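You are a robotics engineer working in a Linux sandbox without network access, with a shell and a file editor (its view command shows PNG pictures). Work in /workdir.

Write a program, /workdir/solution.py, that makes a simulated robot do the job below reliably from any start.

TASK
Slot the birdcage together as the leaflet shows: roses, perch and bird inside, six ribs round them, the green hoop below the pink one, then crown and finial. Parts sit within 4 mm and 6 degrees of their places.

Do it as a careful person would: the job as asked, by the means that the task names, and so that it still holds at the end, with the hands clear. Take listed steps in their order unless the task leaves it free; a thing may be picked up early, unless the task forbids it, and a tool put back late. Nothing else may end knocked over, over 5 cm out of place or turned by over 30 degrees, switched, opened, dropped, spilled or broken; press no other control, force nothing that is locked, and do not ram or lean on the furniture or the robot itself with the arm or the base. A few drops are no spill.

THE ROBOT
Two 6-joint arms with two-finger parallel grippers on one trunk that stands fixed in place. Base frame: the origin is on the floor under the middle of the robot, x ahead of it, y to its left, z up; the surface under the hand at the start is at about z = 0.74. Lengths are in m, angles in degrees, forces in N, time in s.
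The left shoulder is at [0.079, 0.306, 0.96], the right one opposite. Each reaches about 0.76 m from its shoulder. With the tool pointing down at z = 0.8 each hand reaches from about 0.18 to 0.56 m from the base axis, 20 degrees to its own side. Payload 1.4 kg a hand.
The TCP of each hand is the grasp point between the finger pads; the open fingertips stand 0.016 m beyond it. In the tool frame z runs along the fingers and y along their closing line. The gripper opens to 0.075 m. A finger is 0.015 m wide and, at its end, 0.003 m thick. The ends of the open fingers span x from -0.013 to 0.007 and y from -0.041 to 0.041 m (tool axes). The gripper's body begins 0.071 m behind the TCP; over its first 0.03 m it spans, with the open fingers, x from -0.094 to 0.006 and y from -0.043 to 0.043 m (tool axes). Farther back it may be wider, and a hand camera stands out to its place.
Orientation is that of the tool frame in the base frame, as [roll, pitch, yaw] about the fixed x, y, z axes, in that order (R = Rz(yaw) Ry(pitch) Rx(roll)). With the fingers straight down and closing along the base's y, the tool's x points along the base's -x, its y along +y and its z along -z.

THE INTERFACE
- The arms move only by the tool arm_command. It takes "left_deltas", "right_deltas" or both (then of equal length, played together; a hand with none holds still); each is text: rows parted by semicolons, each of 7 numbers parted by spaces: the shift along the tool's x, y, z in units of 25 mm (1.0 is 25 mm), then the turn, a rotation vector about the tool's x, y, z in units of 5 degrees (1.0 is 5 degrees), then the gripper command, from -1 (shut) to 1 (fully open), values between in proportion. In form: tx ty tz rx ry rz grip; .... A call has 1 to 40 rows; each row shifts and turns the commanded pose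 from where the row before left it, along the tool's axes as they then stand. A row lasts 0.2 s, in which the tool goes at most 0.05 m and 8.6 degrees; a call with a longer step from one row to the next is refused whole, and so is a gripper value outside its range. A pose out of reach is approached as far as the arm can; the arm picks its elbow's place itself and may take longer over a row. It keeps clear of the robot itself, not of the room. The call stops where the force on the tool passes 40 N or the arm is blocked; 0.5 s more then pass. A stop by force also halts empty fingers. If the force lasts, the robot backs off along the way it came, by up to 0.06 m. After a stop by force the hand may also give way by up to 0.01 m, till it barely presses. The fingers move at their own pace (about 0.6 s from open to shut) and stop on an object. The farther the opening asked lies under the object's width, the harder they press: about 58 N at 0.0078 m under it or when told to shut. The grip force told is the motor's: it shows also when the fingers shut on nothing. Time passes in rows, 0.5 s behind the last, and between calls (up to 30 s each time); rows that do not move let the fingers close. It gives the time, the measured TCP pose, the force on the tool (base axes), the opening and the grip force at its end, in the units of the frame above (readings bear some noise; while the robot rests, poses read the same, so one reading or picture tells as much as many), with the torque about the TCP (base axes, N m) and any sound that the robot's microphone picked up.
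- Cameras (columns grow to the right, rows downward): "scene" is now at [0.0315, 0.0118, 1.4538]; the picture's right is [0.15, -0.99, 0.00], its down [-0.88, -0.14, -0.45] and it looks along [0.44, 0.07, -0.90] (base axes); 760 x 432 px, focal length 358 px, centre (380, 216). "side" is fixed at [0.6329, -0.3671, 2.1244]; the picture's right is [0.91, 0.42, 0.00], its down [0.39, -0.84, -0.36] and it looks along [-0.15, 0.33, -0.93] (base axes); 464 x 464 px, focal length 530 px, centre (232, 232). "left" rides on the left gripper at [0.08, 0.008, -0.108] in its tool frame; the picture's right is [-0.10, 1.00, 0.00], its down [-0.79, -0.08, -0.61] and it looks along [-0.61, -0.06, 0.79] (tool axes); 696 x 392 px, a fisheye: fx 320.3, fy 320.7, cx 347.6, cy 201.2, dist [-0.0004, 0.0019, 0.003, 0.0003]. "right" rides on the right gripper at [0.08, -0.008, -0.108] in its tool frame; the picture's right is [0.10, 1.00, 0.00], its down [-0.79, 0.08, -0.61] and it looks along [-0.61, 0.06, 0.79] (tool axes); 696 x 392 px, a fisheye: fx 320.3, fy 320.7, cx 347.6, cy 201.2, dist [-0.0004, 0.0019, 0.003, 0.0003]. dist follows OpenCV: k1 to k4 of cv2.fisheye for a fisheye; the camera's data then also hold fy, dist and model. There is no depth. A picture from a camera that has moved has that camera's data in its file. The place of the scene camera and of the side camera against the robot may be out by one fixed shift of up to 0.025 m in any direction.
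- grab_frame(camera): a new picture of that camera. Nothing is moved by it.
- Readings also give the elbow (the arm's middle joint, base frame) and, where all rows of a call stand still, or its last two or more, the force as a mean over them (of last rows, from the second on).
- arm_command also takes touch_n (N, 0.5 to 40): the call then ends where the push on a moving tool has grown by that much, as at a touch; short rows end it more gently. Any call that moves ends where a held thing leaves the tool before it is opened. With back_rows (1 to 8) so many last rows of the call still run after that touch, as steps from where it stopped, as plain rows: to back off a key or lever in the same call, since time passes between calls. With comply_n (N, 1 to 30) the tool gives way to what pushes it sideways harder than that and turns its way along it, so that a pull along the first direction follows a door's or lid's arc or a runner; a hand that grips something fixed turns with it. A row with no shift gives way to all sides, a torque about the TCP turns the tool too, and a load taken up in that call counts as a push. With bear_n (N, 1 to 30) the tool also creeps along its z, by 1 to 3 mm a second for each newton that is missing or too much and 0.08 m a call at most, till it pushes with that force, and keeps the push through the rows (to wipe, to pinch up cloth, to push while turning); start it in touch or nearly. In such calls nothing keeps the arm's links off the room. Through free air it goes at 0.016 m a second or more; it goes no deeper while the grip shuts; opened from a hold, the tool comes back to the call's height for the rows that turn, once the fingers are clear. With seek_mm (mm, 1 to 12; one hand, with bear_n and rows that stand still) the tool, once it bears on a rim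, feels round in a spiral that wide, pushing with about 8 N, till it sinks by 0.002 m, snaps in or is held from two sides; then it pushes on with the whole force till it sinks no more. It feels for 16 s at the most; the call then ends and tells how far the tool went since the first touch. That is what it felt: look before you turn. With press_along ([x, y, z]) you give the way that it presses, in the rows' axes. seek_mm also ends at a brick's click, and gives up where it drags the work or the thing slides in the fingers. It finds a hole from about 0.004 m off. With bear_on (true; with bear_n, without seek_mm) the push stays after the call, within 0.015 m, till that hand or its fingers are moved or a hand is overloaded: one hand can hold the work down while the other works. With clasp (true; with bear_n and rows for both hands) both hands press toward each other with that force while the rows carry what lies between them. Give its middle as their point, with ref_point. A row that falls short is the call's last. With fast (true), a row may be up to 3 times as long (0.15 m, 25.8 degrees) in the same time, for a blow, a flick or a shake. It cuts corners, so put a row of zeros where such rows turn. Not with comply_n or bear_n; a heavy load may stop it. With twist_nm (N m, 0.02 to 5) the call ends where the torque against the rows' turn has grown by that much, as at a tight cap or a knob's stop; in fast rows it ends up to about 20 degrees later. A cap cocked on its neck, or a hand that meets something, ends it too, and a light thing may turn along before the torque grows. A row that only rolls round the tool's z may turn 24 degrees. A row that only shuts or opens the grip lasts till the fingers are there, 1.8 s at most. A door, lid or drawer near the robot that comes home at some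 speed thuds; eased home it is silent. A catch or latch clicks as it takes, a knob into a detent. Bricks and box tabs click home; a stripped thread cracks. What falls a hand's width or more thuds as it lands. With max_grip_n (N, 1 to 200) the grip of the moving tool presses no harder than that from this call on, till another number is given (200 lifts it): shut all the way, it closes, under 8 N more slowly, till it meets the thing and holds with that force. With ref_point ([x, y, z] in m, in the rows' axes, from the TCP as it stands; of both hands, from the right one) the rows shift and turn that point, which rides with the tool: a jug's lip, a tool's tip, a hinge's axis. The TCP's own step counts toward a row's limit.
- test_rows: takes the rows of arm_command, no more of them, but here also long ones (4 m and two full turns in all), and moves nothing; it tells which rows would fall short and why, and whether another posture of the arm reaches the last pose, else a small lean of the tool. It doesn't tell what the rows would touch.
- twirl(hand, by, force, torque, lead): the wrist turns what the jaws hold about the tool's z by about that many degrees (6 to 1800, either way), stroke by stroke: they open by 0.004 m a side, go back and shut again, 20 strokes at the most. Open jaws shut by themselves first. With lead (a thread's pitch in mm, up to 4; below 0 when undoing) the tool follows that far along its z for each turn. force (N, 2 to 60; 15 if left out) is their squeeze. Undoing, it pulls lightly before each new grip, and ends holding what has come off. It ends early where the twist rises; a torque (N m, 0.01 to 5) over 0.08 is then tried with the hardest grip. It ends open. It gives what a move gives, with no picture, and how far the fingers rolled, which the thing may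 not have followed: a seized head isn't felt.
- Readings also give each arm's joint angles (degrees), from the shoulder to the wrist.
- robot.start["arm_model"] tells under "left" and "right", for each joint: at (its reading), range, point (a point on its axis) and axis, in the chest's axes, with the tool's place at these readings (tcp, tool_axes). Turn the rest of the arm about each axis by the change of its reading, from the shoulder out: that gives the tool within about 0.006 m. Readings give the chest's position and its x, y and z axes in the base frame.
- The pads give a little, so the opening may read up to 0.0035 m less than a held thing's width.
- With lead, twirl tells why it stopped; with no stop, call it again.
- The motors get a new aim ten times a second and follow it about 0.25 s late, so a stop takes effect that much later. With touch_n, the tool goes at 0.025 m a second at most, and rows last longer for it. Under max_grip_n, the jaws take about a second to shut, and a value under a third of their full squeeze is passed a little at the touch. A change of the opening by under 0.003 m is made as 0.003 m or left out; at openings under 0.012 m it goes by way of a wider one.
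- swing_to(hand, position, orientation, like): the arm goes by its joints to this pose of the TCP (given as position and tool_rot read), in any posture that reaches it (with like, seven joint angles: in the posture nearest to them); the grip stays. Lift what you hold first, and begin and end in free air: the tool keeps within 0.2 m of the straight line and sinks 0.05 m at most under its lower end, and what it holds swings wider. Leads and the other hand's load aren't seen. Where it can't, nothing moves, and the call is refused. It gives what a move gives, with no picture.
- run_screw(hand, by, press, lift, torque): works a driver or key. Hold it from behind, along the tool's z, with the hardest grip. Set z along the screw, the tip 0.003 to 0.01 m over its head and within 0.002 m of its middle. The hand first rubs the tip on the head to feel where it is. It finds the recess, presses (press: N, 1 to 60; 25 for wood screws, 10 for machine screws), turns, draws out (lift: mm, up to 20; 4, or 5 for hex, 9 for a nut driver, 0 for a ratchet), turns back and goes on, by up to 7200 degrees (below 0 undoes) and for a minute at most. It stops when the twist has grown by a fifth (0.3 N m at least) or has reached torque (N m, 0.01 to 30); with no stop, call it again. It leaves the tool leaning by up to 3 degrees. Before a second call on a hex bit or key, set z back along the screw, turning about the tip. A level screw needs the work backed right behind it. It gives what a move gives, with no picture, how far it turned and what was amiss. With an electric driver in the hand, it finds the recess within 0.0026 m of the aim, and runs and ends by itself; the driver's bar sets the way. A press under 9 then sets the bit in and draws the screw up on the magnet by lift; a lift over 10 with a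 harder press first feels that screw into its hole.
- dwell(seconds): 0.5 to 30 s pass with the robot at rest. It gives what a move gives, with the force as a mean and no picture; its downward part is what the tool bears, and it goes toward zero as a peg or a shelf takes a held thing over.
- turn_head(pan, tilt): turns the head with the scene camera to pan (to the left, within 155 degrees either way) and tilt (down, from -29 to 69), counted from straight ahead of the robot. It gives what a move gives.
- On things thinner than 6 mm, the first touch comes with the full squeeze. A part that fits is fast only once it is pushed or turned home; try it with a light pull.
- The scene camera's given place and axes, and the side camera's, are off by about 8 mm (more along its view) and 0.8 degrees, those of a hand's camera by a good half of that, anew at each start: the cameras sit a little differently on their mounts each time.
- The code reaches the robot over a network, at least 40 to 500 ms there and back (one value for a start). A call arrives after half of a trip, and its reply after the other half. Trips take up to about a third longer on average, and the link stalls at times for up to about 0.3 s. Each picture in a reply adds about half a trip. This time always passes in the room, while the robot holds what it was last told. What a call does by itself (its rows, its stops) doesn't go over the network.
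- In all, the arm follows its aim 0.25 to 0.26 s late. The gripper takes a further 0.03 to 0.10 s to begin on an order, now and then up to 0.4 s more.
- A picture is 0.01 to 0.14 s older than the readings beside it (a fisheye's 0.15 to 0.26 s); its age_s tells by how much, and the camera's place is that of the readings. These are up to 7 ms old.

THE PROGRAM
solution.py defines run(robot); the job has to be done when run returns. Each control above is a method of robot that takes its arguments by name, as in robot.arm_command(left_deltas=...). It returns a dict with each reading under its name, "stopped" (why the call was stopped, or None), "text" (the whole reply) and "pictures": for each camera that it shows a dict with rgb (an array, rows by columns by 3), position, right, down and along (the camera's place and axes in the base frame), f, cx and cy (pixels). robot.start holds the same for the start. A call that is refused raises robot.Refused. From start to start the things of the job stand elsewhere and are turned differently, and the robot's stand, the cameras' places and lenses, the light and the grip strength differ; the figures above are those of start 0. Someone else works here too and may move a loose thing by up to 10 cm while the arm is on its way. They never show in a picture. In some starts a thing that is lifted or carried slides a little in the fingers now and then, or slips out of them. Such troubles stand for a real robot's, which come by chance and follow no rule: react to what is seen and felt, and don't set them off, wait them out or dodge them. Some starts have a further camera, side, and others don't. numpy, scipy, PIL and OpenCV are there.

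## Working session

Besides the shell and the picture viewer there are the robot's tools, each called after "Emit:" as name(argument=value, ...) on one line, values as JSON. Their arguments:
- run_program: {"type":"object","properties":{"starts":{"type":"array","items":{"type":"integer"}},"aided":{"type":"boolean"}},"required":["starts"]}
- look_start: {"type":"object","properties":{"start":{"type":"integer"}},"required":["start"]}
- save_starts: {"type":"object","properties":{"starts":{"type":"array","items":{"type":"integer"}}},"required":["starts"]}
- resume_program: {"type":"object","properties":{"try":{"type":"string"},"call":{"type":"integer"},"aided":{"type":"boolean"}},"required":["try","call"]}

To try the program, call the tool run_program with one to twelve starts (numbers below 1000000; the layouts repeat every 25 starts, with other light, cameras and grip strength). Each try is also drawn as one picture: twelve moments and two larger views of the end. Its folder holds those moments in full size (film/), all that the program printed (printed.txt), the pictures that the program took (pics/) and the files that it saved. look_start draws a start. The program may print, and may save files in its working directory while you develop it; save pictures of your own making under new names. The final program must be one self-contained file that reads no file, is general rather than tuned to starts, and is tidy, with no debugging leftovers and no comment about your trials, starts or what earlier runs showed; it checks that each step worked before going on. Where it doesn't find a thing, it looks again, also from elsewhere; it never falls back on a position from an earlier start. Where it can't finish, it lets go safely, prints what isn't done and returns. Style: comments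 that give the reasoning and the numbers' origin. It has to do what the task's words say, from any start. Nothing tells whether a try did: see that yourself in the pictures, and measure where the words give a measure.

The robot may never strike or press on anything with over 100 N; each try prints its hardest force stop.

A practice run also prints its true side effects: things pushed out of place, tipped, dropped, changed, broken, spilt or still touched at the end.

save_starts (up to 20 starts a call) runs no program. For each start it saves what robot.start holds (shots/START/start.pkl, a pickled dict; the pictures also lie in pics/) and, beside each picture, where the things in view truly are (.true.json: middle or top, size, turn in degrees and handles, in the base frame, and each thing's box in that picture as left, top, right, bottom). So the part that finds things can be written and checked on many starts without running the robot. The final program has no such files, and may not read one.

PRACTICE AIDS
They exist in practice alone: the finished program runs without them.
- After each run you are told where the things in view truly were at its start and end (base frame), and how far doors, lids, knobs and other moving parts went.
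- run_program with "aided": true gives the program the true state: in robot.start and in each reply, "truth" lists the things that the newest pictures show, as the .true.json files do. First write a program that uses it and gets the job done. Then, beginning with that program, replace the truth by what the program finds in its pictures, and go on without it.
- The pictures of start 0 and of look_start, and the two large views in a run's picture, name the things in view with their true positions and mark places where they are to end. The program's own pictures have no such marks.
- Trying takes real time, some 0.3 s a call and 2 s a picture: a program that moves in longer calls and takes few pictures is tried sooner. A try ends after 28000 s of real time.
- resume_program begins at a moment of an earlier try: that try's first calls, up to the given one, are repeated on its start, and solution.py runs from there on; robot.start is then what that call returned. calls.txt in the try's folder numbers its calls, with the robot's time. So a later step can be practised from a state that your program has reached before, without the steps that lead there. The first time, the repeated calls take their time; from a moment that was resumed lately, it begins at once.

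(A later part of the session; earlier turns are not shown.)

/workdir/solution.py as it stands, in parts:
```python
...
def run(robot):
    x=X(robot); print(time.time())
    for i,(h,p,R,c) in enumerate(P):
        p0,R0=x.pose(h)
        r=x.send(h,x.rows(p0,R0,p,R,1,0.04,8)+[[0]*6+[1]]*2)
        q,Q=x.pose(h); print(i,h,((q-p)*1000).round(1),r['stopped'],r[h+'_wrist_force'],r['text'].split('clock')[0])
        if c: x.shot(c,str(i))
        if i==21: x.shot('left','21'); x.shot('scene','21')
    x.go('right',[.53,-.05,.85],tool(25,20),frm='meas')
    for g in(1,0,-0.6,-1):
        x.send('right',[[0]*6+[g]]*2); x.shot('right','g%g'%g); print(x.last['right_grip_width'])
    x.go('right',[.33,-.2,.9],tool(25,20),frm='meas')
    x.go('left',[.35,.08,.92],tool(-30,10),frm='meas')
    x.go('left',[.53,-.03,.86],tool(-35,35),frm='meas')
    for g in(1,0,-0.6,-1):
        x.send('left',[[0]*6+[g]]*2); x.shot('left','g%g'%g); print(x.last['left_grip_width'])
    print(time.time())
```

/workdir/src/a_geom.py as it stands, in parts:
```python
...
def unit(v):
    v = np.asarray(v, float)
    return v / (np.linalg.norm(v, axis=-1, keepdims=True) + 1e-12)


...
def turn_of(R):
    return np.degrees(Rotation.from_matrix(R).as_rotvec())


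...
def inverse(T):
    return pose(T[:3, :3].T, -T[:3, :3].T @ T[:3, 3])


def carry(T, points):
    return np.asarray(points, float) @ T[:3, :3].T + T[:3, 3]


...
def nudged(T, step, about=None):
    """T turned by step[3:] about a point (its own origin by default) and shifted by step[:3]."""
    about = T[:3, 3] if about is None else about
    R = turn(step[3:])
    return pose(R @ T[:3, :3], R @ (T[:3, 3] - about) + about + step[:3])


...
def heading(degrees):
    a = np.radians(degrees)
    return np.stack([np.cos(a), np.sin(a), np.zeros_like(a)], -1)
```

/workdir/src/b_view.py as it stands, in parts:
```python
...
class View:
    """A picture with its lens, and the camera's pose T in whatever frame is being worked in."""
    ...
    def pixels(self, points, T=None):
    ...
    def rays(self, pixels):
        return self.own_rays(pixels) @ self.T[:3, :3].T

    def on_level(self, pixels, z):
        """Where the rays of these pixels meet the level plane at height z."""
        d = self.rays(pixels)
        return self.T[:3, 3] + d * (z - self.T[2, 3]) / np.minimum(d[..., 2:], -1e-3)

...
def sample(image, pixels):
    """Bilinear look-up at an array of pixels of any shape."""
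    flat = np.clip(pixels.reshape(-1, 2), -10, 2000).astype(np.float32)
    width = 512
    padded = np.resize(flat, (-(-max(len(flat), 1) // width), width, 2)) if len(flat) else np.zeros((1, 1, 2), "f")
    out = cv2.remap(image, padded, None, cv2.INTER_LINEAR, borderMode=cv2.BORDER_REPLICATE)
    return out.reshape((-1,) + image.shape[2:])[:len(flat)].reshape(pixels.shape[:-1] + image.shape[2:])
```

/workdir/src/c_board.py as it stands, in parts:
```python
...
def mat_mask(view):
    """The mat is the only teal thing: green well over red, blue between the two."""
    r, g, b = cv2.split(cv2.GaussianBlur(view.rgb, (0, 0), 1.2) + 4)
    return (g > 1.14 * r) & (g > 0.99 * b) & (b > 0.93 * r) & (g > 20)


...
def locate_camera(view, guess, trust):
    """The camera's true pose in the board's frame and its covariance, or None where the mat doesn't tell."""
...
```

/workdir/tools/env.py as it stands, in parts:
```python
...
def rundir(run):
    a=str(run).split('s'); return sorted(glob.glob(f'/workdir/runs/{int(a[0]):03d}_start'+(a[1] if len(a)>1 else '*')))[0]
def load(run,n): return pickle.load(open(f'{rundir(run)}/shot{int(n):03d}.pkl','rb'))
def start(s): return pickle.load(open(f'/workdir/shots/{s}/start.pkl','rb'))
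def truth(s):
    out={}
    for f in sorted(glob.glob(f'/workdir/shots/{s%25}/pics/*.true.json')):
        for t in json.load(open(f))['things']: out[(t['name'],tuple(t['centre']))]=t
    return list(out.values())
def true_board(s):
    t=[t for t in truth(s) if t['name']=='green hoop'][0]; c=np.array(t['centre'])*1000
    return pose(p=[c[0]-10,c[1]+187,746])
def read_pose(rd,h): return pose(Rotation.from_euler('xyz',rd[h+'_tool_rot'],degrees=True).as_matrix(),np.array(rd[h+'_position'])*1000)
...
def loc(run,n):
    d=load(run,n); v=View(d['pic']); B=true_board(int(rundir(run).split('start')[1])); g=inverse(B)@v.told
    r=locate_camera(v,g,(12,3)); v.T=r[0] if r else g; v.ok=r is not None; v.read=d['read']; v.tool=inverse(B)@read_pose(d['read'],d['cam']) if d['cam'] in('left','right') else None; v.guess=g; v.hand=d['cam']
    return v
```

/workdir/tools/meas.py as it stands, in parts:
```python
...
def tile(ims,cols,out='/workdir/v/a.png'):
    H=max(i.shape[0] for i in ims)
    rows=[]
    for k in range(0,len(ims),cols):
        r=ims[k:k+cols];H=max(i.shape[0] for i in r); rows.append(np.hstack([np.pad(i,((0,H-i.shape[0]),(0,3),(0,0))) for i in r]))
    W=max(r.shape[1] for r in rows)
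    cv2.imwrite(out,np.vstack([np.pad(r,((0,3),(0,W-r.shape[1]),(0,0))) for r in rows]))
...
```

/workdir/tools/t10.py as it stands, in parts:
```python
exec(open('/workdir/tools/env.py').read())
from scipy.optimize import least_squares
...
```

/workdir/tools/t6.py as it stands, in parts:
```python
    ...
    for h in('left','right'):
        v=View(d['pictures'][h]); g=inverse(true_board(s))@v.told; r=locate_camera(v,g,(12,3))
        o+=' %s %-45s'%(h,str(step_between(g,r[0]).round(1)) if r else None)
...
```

View /workdir/v/a.png

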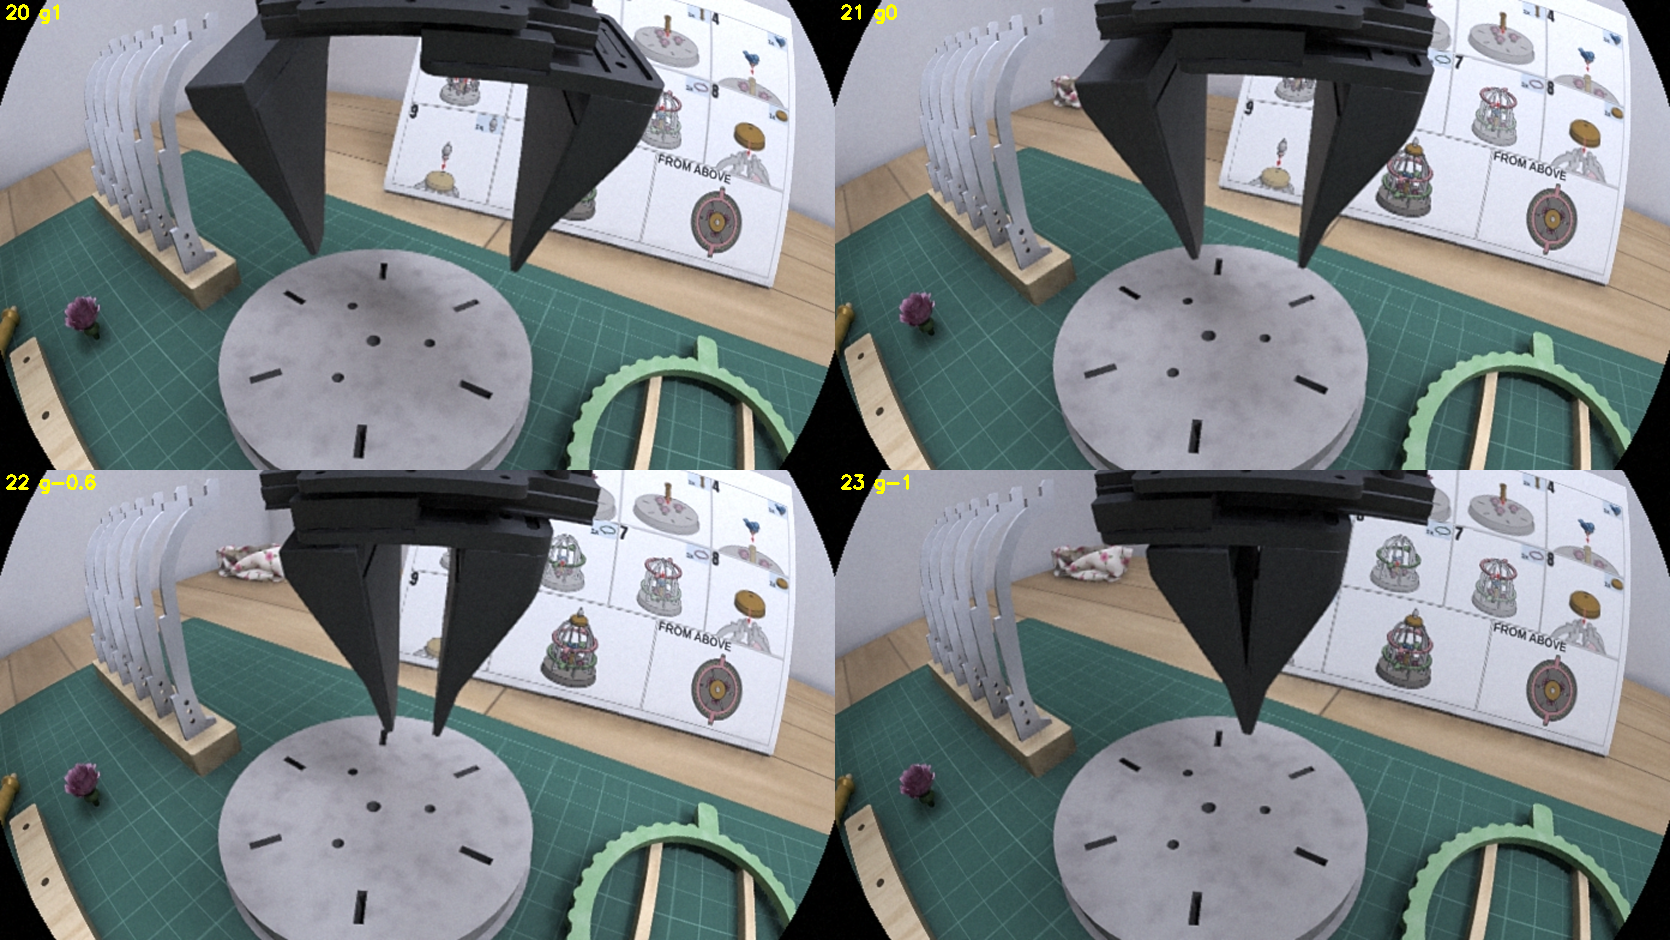

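View /workdir/v/b.png

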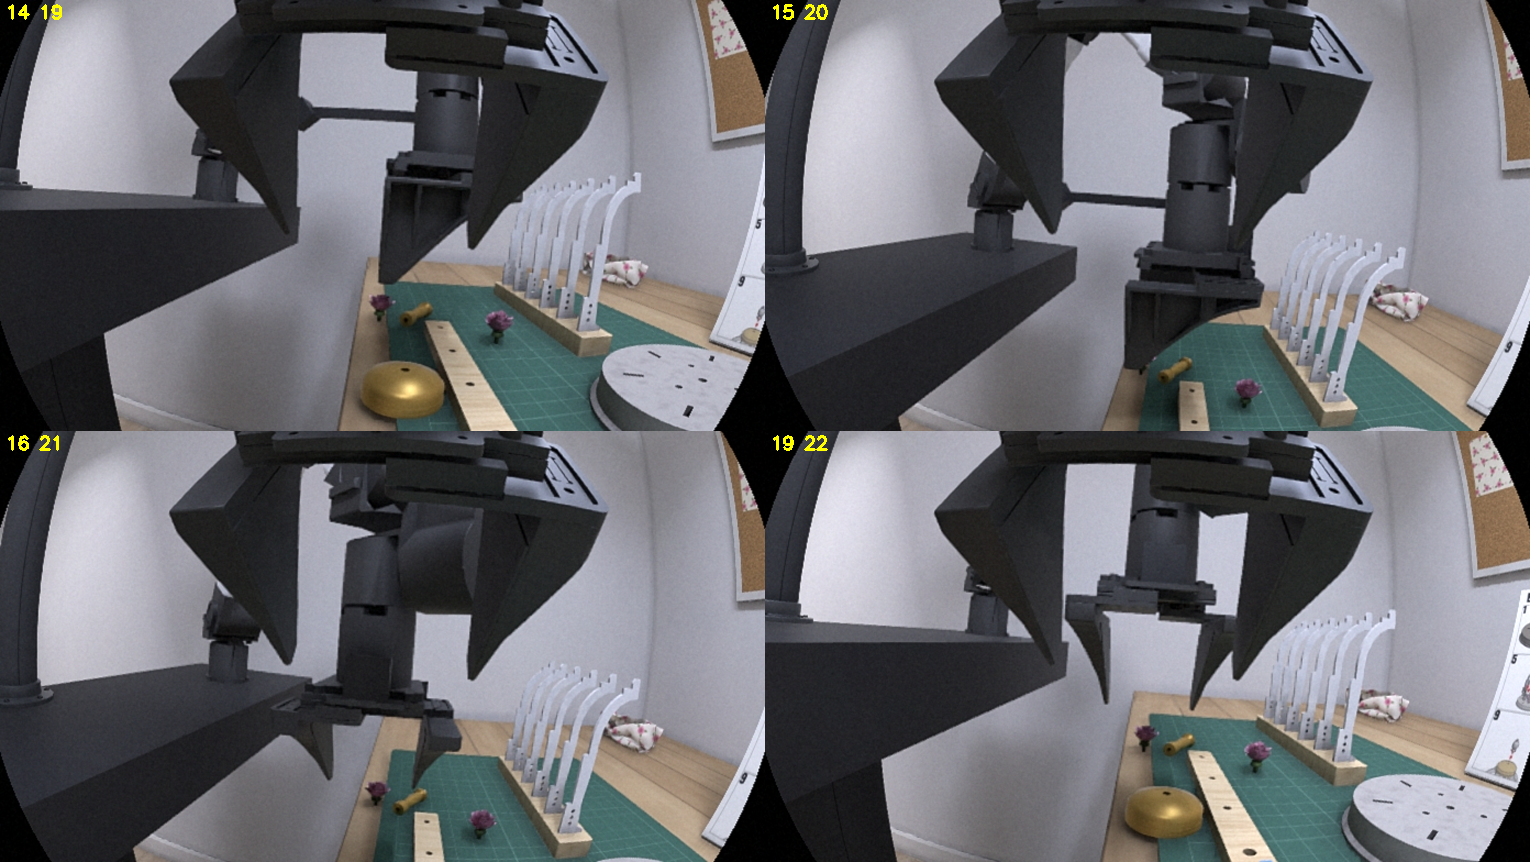

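```bash
cd /workdir && cat > tools/fing.py <<'EOF'
exec(open('/workdir/tools/env.py').read())
from scipy.optimize import least_squares
from scipy.sparse import lil_matrix
pics=[]
for s in range(25):
    d=start(s)
    for h in HANDS:
        v=View(d['pictures'][h]); v.M=inverse(read_pose(d,h))@v.told; v.w=d[h+'_grip_width']*1000; v.key=(s,h); pics.append(v)
for run in('7s4','7s29','6'):
  for n in range(1,28 if run!='6' else 19):
    d=load(run,n); h=d['cam']
    if h not in HANDS: continue
    v=View(d['pic']); v.M=inverse(read_pose(d['read'],h))@v.told; v.w=d['read'][h+'_grip_width']*1000; v.key=({'7s4':4,'7s29':29,'6':9}[run],h); pics.append(v)
keys=sorted(set(v.key for v in pics))
for h in HANDS: print(h,np.mean([v.M for v in pics if v.key[1]==h],0).round(4),np.std([v.M for v in pics if v.key[1]==h],0).max())
NOM={h:np.mean([v.M for v in pics if v.key[1]==h],0) for h in HANDS}
for h in HANDS: u,_,vt=np.linalg.svd(NOM[h][:3,:3]); NOM[h][:3,:3]=u@vt; print(h,turn_of(NOM[h][:3,:3]),NOM[h][:3,3])
ZO=np.array([16,8,0,-10,-20,-30,-40,-50,-56.]); ZI=np.array([16,8,0,-10,-20,-30.])
shape0=np.r_[np.tile(np.interp(-ZO,[-16,0,20,40,58],[3,6,10,17,30]),2),np.tile(np.interp(-ZI,[-16,0,19,33],[-8,-18,-36,-54]),2),0,0]
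def curves(shape,w):
    out=[]
    for k,sg in enumerate((1,-1)):
        t=shape[k*9:k*9+9]; xb=shape[18+k*6:24+k*6]
        z=np.arange(15,-55,-1.5); P=np.c_[z*0+6,sg*(w/2+np.interp(-z,-ZO,t)),z]; out.append((P,np.array([0,sg,0.])))
        z=np.arange(15,-26,-1.0); P=np.c_[np.interp(-z,-ZI,xb),z*0+sg*(w/2+shape[30]),z]; out.append((P,np.array([0,-sg,0.])))
    return out
def pts(v,shape,m):
    M=nudged(NOM[v.key[1]],m); A=[];N=[];OK=[]
    for i,(P,o) in enumerate(curves(shape,v.w)):
        p=v.pixels(P,M); t=unit(np.gradient(p,axis=0)); n=t[:,::-1]*[1,-1]; n*=np.sign(np.sum(n*(v.pixels(P+o,M)-p),1))[:,None]
        A.append(p);N.append(n); OK.append(np.full(len(p),i%2==0 or (v.w>30)))
    return np.vstack(A),np.vstack(N),np.concatenate(OK)
for v in pics:
    v.L=np.log(v.rgb.mean(2)+15); v.Lb=cv2.GaussianBlur(v.L,(0,0),0.7); v.rgb=None
mounts={k:np.zeros(6) for k in keys}
for k in keys:
    vs=[v for v in pics if v.key==k][:3]; best=None
    G=np.array(list(itertools.product(np.arange(-12,12.1,1.5),repeat=3)))
    sc=0
    for v in vs:
        p,n,ok=pts(v,shape0,np.zeros(6)); p=p[::3];n=n[::3];ok=ok[::3]
        P=np.vstack([c[0] for c in curves(shape0,v.w)])[::3]
        q=v.pixels(P[None]-G[:,None],NOM[k[1]])
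        sc=sc+(np.tanh(2*(sample(v.Lb,q+3*n)-sample(v.Lb,q-3*n)))*ok).sum(1)
    mounts[k][:3]=G[sc.argmax()]
shape=shape0.copy()
for it,reach in enumerate((6,4,3,2,2)):
    obs=[]
    for v in pics:
        p,n,ok=pts(v,shape,mounts[v.key]); s=np.arange(-reach-1,reach+1.01,.25)
        prof=sample(np.exp(v.Lb*0.6),p[:,None]+s[None,:,None]*n[:,None]); g=prof[:,8:]-prof[:,:-8]; i=g.argmax(1); good=ok&(i>0)&(i<g.shape[1]-1)&(g.max(1)>.09*prof.mean(1))
        i=np.clip(i,1,g.shape[1]-2); e=np.arange(len(g)); a,b,c=g[e,i-1],g[e,i],g[e,i+1]; off=s[4:-4][i]+.25*(a-c)/(2*(a-2*b+c)-1e-9)
        obs.append((p+np.clip(off,-9,9)[:,None]*n,n,good))
    # Gauss-Newton
    for gn in range(2):
        K=len(keys); H=np.zeros((32+6*K,)*2); b=np.zeros(32+6*K); R=[]
        for v,(q,n,good) in zip(pics,obs):
            k=keys.index(v.key); x=np.r_[shape,mounts[v.key]]
            f=lambda x:np.sum((v.pixels(np.vstack([c[0] for c in curves(x[:32],v.w)]),nudged(NOM[v.key[1]],x[32:]))-q)*n,1)
            r=f(x); J=np.array([(f(x+.01*e)-r)/.01 for e in np.eye(38)]).T
            w=good/(1+(r/(reach/4))**2)**2*.3/(1 if v.w<70 else np.sqrt(sum(u.key==v.key for u in pics))); idx=np.r_[0:32,32+6*k:38+6*k]
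            H[np.ix_(idx,idx)]+=(J.T*w)@J; b[idx]+=(J.T*w)@r; R.append(r[good])
        pr=np.r_[np.full(30,1/5.**2),1/.01**2,1,np.tile([1/3.**2]*3+[1/.3**2]*3,K)]; x=np.r_[shape-shape0,np.concatenate([mounts[k] for k in keys])]
        x-=np.linalg.solve(H+np.diag(pr),b+pr*x); shape=x[:32]+shape0
        for i,k in enumerate(keys): mounts[k]=x[32+6*i:38+6*i]
    R=np.concatenate(R); print(reach,'mad',np.median(np.abs(R))*1.48,len(R))
print(shape[:18].reshape(2,9));print(shape[18:30].reshape(2,6),shape[30:])
for h in HANDS:
    m=np.array([mounts[k] for k in keys if k[1]==h]); print(h,m.mean(0),m.std(0))
for k in keys:
    if k[0] in(4,29,9): print(k,mounts[k])
pickle.dump((shape,mounts),open('/workdir/v/fing.pkl','wb'))
ims=[]
for v in pics[:4]+[pics[71],pics[72]]:
    im=np.uint8(np.clip(((np.exp(v.L)-15)/255).clip(0)**.6*255,0,255)); im=cv2.cvtColor(cv2.resize(im,None,fx=1.5,fy=1.5),cv2.COLOR_GRAY2BGR)
    for p in pts(v,shape,mounts[v.key])[0][::2]: cv2.circle(im,tuple(np.int32((p*1.5+.25)*16)),10,(0,0,255),-1,cv2.LINE_AA,4)
    ims.append(im[230:,200:850])
tile(ims,2)
EOF
time python tools/fing.py
```

```text
left [[  -0.1    -0.79   -0.61   79.72]
 [   1.     -0.08   -0.06    7.77]
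 [  -0.     -0.61    0.79 -107.12]
 [   0.      0.      0.      1.  ]] 0.5882433458957526
right [[   0.1    -0.79   -0.61   79.91]
 [   1.      0.08    0.06   -7.69]
 [   0.     -0.61    0.79 -107.97]
 [   0.      0.      0.      1.  ]] 0.38438102817226055
left [-28.47 -31.37  91.74] [  79.72    7.77 -107.12]
right [-30.55 -27.71  81.08] [  79.91   -7.69 -107.97]
6 mad 0.563049763428942 19393
4 mad 0.29175862537958874 19512
3 mad 0.26773909385537936 19454
2 mad 0.26343965015398674 19145
2 mad 0.2595560574995074 19097
[[ 2.45  3.93  5.38  7.07 10.99 15.23 19.38 23.53 25.77]
 [ 2.38  3.82  5.22  6.9  10.8  15.01 19.14 23.22 25.79]]
[[ -5.28 -12.4  -19.01 -25.62 -32.   -39.67]
 [ -5.61 -12.8  -19.36 -25.66 -31.55 -40.  ]] [0. 0.]
left [-0.42 -0.16  0.38  0.01  0.01  0.02] [4.19 2.92 3.93 0.15 0.1  0.08]
right [ 0.08 -0.07  0.63 -0.01  0.    0.  ] [3.79 2.62 3.24 0.15 0.1  0.09]
(4, 'left') [ 2.83 -1.67 -1.6  -0.13  0.14  0.13]
(4, 'right') [ 2.9  -1.83  1.46 -0.04  0.   -0.04]
(9, 'left') [ 3.24  5.46 -2.69 -0.07  0.01 -0.08]
(9, 'right') [-9.75  1.05  5.17 -0.29 -0.13  0.14]
(29, 'left') [-0.68 -0.21 -4.11  0.13 -0.24  0.16]
(29, 'right') [-0.98 -0.02  3.04  0.06 -0.2   0.19]
real	0m35.355s
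user	0m32.118s
sys	0m1.:00s
```

View /workdir/v/a.png

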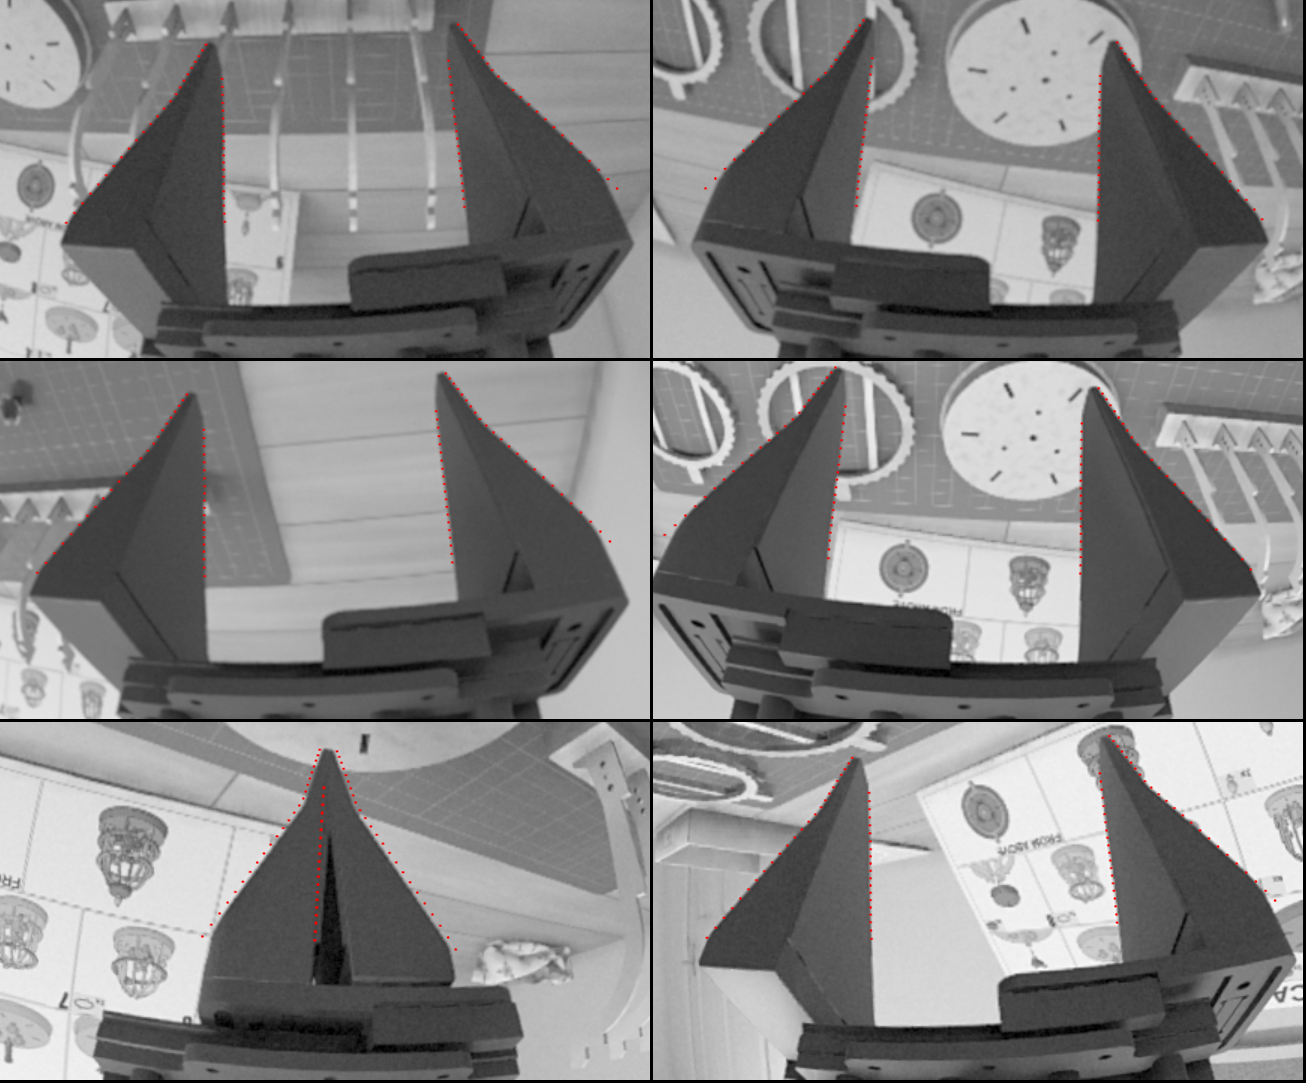

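```bash
cd /workdir && cat > tools/fing2.py <<'EOF'
src=open('/workdir/tools/fing.py').read()
exec(src[:src.index("mounts={k")])
shape,mounts=pickle.load(open('/workdir/v/fing.pkl','rb'))
for v in pics:
    if v.w>70 and v.key[0] not in(4,29): continue
    reach=6
    p,n,ok=pts(v,shape,mounts[v.key]); s=np.arange(-reach-1,reach+1.01,.25)
    prof=sample(np.exp(v.Lb*0.6),p[:,None]+s[None,:,None]*n[:,None]); g=prof[:,8:]-prof[:,:-8]; off=s[4:-4][g.argmax(1)]
    if v.w<70 or np.random.rand()<.15: print(v.key,round(v.w,1),[float(np.median(off[a:b])) for a,b in((0,20),(20,42),(47,88),(88,108),(108,130),(135,176))])
EOF
python tools/fing2.py | tail -32
```

```text
left [[  -0.1    -0.79   -0.61   79.72]
 [   1.     -0.08   -0.06    7.77]
 [  -0.     -0.61    0.79 -107.12]
 [   0.      0.      0.      1.  ]] 0.5882433458957526
right [[   0.1    -0.79   -0.61   79.91]
 [   1.      0.08    0.06   -7.69]
 [   0.     -0.61    0.79 -107.97]
 [   0.      0.      0.      1.  ]] 0.38438102817226055
left [-28.47 -31.37  91.74] [  79.72    7.77 -107.12]
right [-30.55 -27.71  81.08] [  79.91   -7.69 -107.97]
(4, 'right') 74.9 [0.0, 0.0, 0.25, 0.0, -0.25, -0.25]
(4, 'right') 74.9 [0.0, 0.0, 0.0, 0.0, 0.0, 0.0]
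(4, 'right') 37.8 [0.25, 0.0, -0.5, 0.5, 0.25, -1.0]
(4, 'right') 14.8 [0.25, 0.0, -1.0, 1.0, 0.75, -1.0]
(4, 'right') 0.0 [-2.25, -2.75, -4.25, -1.75, -2.0, 1.25]
(4, 'left') 37.8 [0.0, 0.25, -0.75, 0.25, 0.0, -0.5]
(4, 'left') 14.8 [0.5, 0.625, -1.25, 0.5, 0.0, -1.0]
(4, 'left') 0.0 [-2.25, -2.25, 3.75, -2.25, -2.75, -1.25]
(29, 'left') 75.0 [0.0, 0.0, 0.0, 0.25, -0.125, 0.25]
(29, 'right') 38.1 [0.0, -0.125, -0.5, 0.5, 0.25, -0.5]
(29, 'right') 15.0 [0.25, -0.125, -0.75, 0.75, 0.875, -0.75]
(29, 'right') 0.0 [-2.375, -2.75, -2.75, -1.625, -1.75, 1.25]
(29, 'left') 38.1 [0.0, -0.25, -0.25, 0.25, 0.0, 0.0]
(29, 'left') 15.0 [0.125, 0.0, -1.25, 0.75, 0.25, -0.75]
(29, 'left') 0.0 [-2.25, -2.625, 0.0, -1.5, -2.0, -3.0]
```

```bash
cd /workdir && cat > tools/col.py <<'EOF'
exec(open('/workdir/tools/env.py').read())
rows=[]
for s in range(0,25,2):
    d=start(s); B=true_board(s)
    for h in('scene','left','right'):
        v=View(d['pictures'][h]); v.T=inverse(B)@v.told
        r=locate_camera(v,v.T,(12,3))
        if r: v.T=r[0]
        m=mat_mask(v); mat=np.median(v.rgb[m],0)
        P=np.c_[heading(np.arange(0,360,10))[:,:2]*42,np.full(36,25)]; fl=np.median(sample(v.rgb,v.pixels(P)),0)
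        print(s,h,r is not None,mat,(mat/mat[1]).round(2),fl,(fl/mat).round(2))
EOF
python tools/col.py; cat > tools/col2.py <<'EOF'
exec(open('/workdir/tools/env.py').read())
ims=[]
for run,n,name in(('7s4',1,'finial'),('7s4',3,'rose'),('7s4',4,'bird'),('7s4',5,'bird'),('7s4',6,'bird'),('7s4',7,'crown'),('7s4',12,'perch'),('6',18,'perch'),('6',18,'rose'),('6',19,'bird'),('6',20,'bird'),('6',21,'bird'),('7s29',1,'finial'),('7s29',3,'rose'),('7s29',12,'perch')):
    v=loc(run,n); s=int(rundir(run).split('start')[1]); B=true_board(s)
    ts=[t for t in truth(s) if name in t['name']]; P=np.array([carry(inverse(B),np.array(t['centre'])*1000) for t in ts]); p=v.pixels(P); k=np.linalg.norm(p-v.centre,axis=1).argmin(); c=p[k]
    h=34*320/np.linalg.norm(P[k]-v.T[:3,3]); S=300; kk=2*h/S
    im=cv2.warpAffine(v.rgb[:,:,::-1].copy(),np.array([[-kk,0,c[0]+h],[0,-kk,c[1]+h]]),(S,S),flags=cv2.INTER_CUBIC|cv2.WARP_INVERSE_MAP)
    ims.append(np.uint8(255*np.clip(im/255,0,1)**.75))
tile(ims,5)
EOF
python tools/col2.py
```

```text
0 scene True [52. 76. 66.] [0.68 1.   0.87] [152.61 144.4  140.57] [2.93 1.9  2.13]
0 left True [46. 68. 59.] [0.68 1.   0.87] [166.65 159.16 153.83] [3.62 2.34 2.61]
0 right True [53. 80. 71.] [0.66 1.   0.89] [162.09 160.09 157.92] [3.06 2.   2.22]
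2 scene False [67. 90. 75.] [0.74 1.   0.83] [68.59 62.02 60.72] [1.02 0.69 0.81]
2 left True [51. 74. 64.] [0.69 1.   0.86] [184.14 177.6  171.26] [3.61 2.4  2.68]
2 right True [54. 80. 70.] [0.68 1.   0.88] [159.16 154.34 150.45] [2.95 1.93 2.15]
4 scene False [58. 84. 80.] [0.69 1.   0.95] [166.44 159.94 166.89] [2.87 1.9  2.09]
4 left True [58. 83. 79.] [0.7  1.   0.95] [176.25 166.7  174.77] [3.04 2.01 2.21]
4 right True [ 71. 108. 105.] [0.66 1.   0.97] [199.5  199.53 213.69] [2.81 1.85 2.04]
6 scene False [51. 78. 69.] [0.65 1.   0.88] [152.96 150.85 150.07] [3.   1.93 2.17]
6 left True [66. 97. 88.] [0.68 1.   0.91] [197.61 191.07 190.71] [2.99 1.97 2.17]
6 right True [49. 79. 72.] [0.62 1.   0.91] [146.07 149.92 152.21] [2.98 1.9  2.11]
8 scene False [72. 99. 86.] [0.73 1.   0.87] [207.   187.05 181.65] [2.88 1.89 2.11]
8 left True [ 71. 102.  92.] [0.7 1.  0.9] [217.34 205.16 204.87] [3.06 2.01 2.23]
8 right True [ 77. 109.  97.] [0.71 1.   0.89] [221.79 208.39 204.48] [2.88 1.91 2.11]
10 scene False [112. 160. 141.] [0.7  1.   0.88] [253.97 253.84 253.73] [2.27 1.59 1.8 ]
10 left False [ 68. 103.  95.] [0.66 1.   0.92] [ 98.98 105.18 100.25] [1.46 1.02 1.06]
10 right True [ 72. 111. 101.] [0.65 1.   0.91] [206.32 210.8  213.95] [2.87 1.9  2.12]
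12 scene True [ 72. 102.  92.] [0.71 1.   0.9 ] [215.13 207.72 207.59] [2.99 2.04 2.26]
12 left True [67. 93. 84.] [0.72 1.   0.9 ] [210.35 196.85 195.87] [3.14 2.12 2.33]
12 right True [68. 99. 90.] [0.69 1.   0.91] [202.9  198.34 200.74] [2.98 2.   2.23]
14 scene False [ 74. 101.  85.] [0.73 1.   0.84] [215.36 199.28 187.85] [2.91 1.97 2.21]
14 left True [58. 78. 64.] [0.74 1.   0.82] [209.09 190.23 174.73] [3.6  2.44 2.73]
14 right True [ 77. 109.  92.] [0.71 1.   0.84] [225.57 216.27 204.86] [2.93 1.98 2.23]
16 scene True [ 75. 107.  97.] [0.7  1.   0.91] [82.07 79.76 83.49] [1.09 0.75 0.86]
16 left True [63. 88. 78.] [0.72 1.   0.89] [209.88 195.11 190.65] [3.33 2.22 2.44]
16 right True [69. 96. 85.] [0.72 1.   0.89] [196.64 184.23 180.24] [2.85 1.92 2.12]
18 scene False [60. 88. 76.] [0.68 1.   0.86] [54.48 54.29 54.46] [0.91 0.62 0.72]
18 left True [64. 92. 79.] [0.7  1.   0.86] [201.21 190.13 183.29] [3.14 2.07 2.32]
18 right True [ 71. 103.  91.] [0.69 1.   0.88] [197.95 189.01 184.72] [2.79 1.84 2.03]
20 scene True [49. 72. 62.] [0.68 1.   0.86] [153.11 149.66 145.23] [3.12 2.08 2.34]
20 left True [36. 53. 45.] [0.68 1.   0.85] [129.66 124.13 118.82] [3.6  2.34 2.64]
20 right True [52. 77. 68.] [0.68 1.   0.88] [156.77 152.93 149.66] [3.01 1.99 2.2 ]
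22 scene True [55. 77. 66.] [0.71 1.   0.86] [157.9  144.75 139.51] [2.87 1.88 2.11]
22 left True [51. 74. 65.] [0.69 1.   0.88] [151.21 142.88 140.22] [2.96 1.93 2.16]
22 right True [43. 60. 52.] [0.72 1.   0.87] [115.34 105.09 100.68] [2.68 1.75 1.94]
24 scene False [66. 94. 81.] [0.7  1.   0.86] [192.92 182.51 174.47] [2.92 1.94 2.15]
24 left True [ 72. 100.  86.] [0.72 1.   0.86] [214.2  194.05 187.43] [2.97 1.94 2.18]
24 right True [ 73. 104.  89.] [0.7  1.   0.86] [42.45 42.58 35.85] [0.58 0.41 0.4 ]
```

View /workdir/v/a.png

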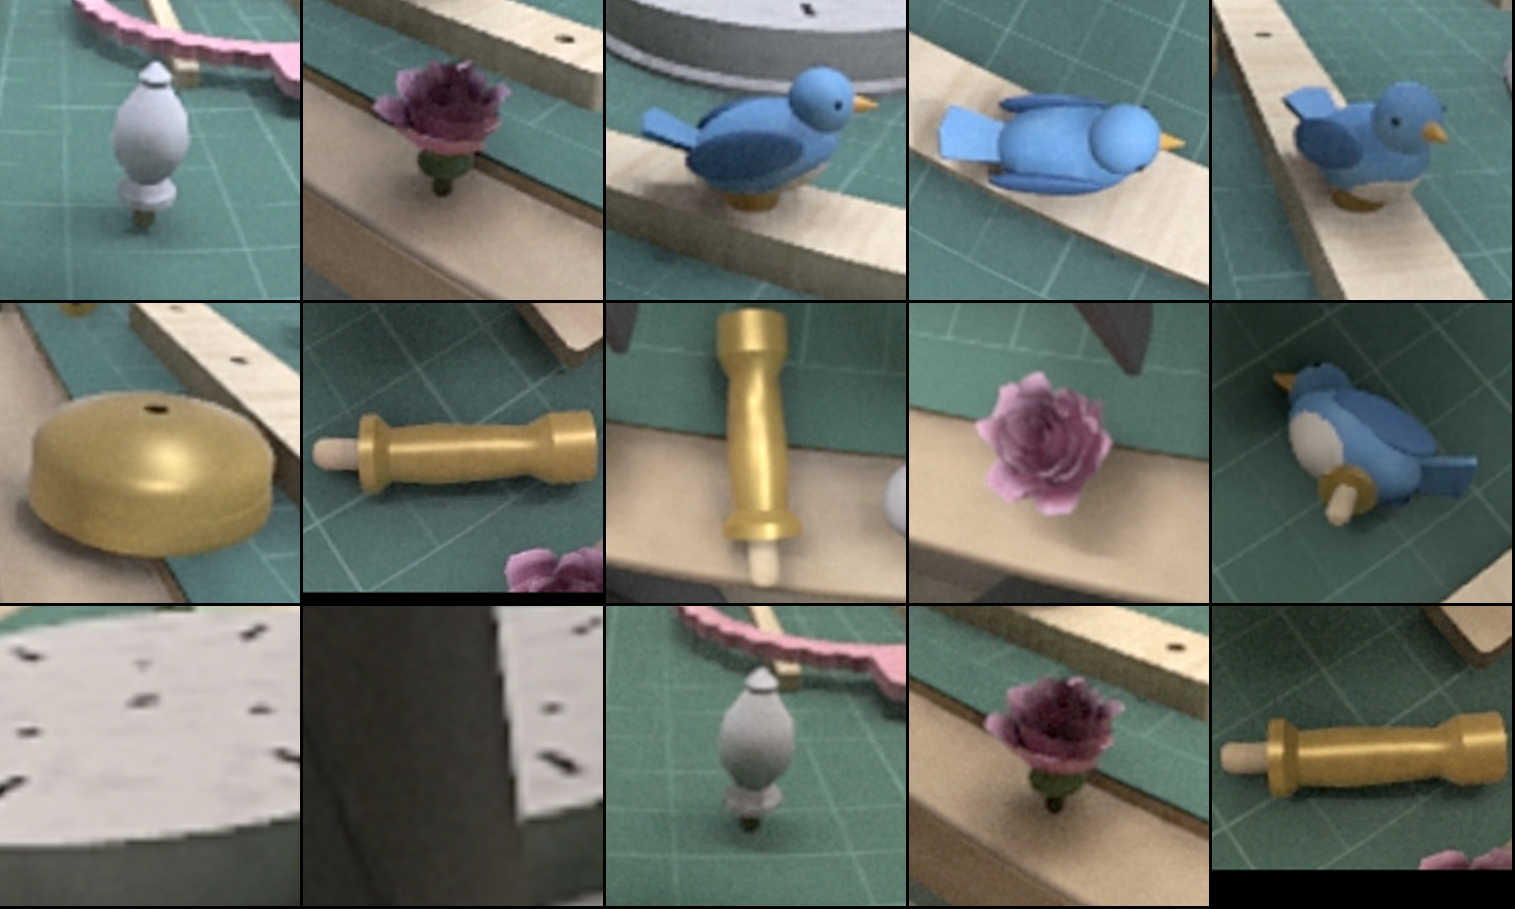

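```bash
cd /workdir && cat > tools/t11.py <<'EOF'
exec(open('/workdir/tools/env.py').read())
B=true_board(4)
def up(p,ox,oy): return np.array([695-(p[0]-ox)/1.1,391-(p[1]-oy)/1.1])
def lines(items):
    A=[];b=[]
    for n,ps,o in items:
        v=loc('7s4',n); v.T=B@v.T
        for p in ps:
            d=v.rays(up(p,*o)); e=v.T[:3,3]; nn=unit([d[2],-d[0]]); A.append(nn); b.append(nn@e[[0,2]])
    x=np.linalg.lstsq(np.array(A),np.array(b),rcond=None)[0]; return x,np.array(A)@x-b
print(lines([(14,[(50,209),(280,206)],(0,0)),(15,[(800,385),(1075,247)],(765,0)),(16,[(30,783),(290,685)],(0,431))]))
print(lines([(14,[(45,348),(297,243)],(0,0)),(15,[(880,413),(1075,280)],(765,0)),(19,[(883,757),(1066,675)],(765,431))]))
v=loc('7s4',15); v.T=B@v.T; print(v.on_level(up((1075,247),765,0),915))
d=start(0); v=View(d['pictures']['scene']); print(v.on_level(np.array([[121,319.],[400,352],[590,378]]),915))
# leaflet foot
for s in(0,4,9):
  B=true_board(s); print(s,B[:3,3])
v=loc('7s4',20); print(v.on_level(np.array([[695-386/1.2,391-189/1.2],[695-773/1.2,391-286/1.2]]),-6))
EOF
python tools/t11.py
```

```text
(array([165.97, 861.9 ]), array([ 1.22,  0.74,  5.94,  4.01, -9.46, -2.28]))
(array([166.37, 801.45]), array([-2.3 ,  3.44, -7.15,  5.22, -0.87,  1.68]))
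[261.2   65.45 915.  ]
[[  71.83  403.46  915.  ]
 [  88.53   -8.1   915.  ]
 [  94.62 -270.17  915.  ]]
0 [435.  70. 746.]
4 [535. -30. 746.]
9 [435. -80. 746.]
[[ 197.27  129.22   -6.  ]
 [ 256.32 -296.88   -6.  ]]
```

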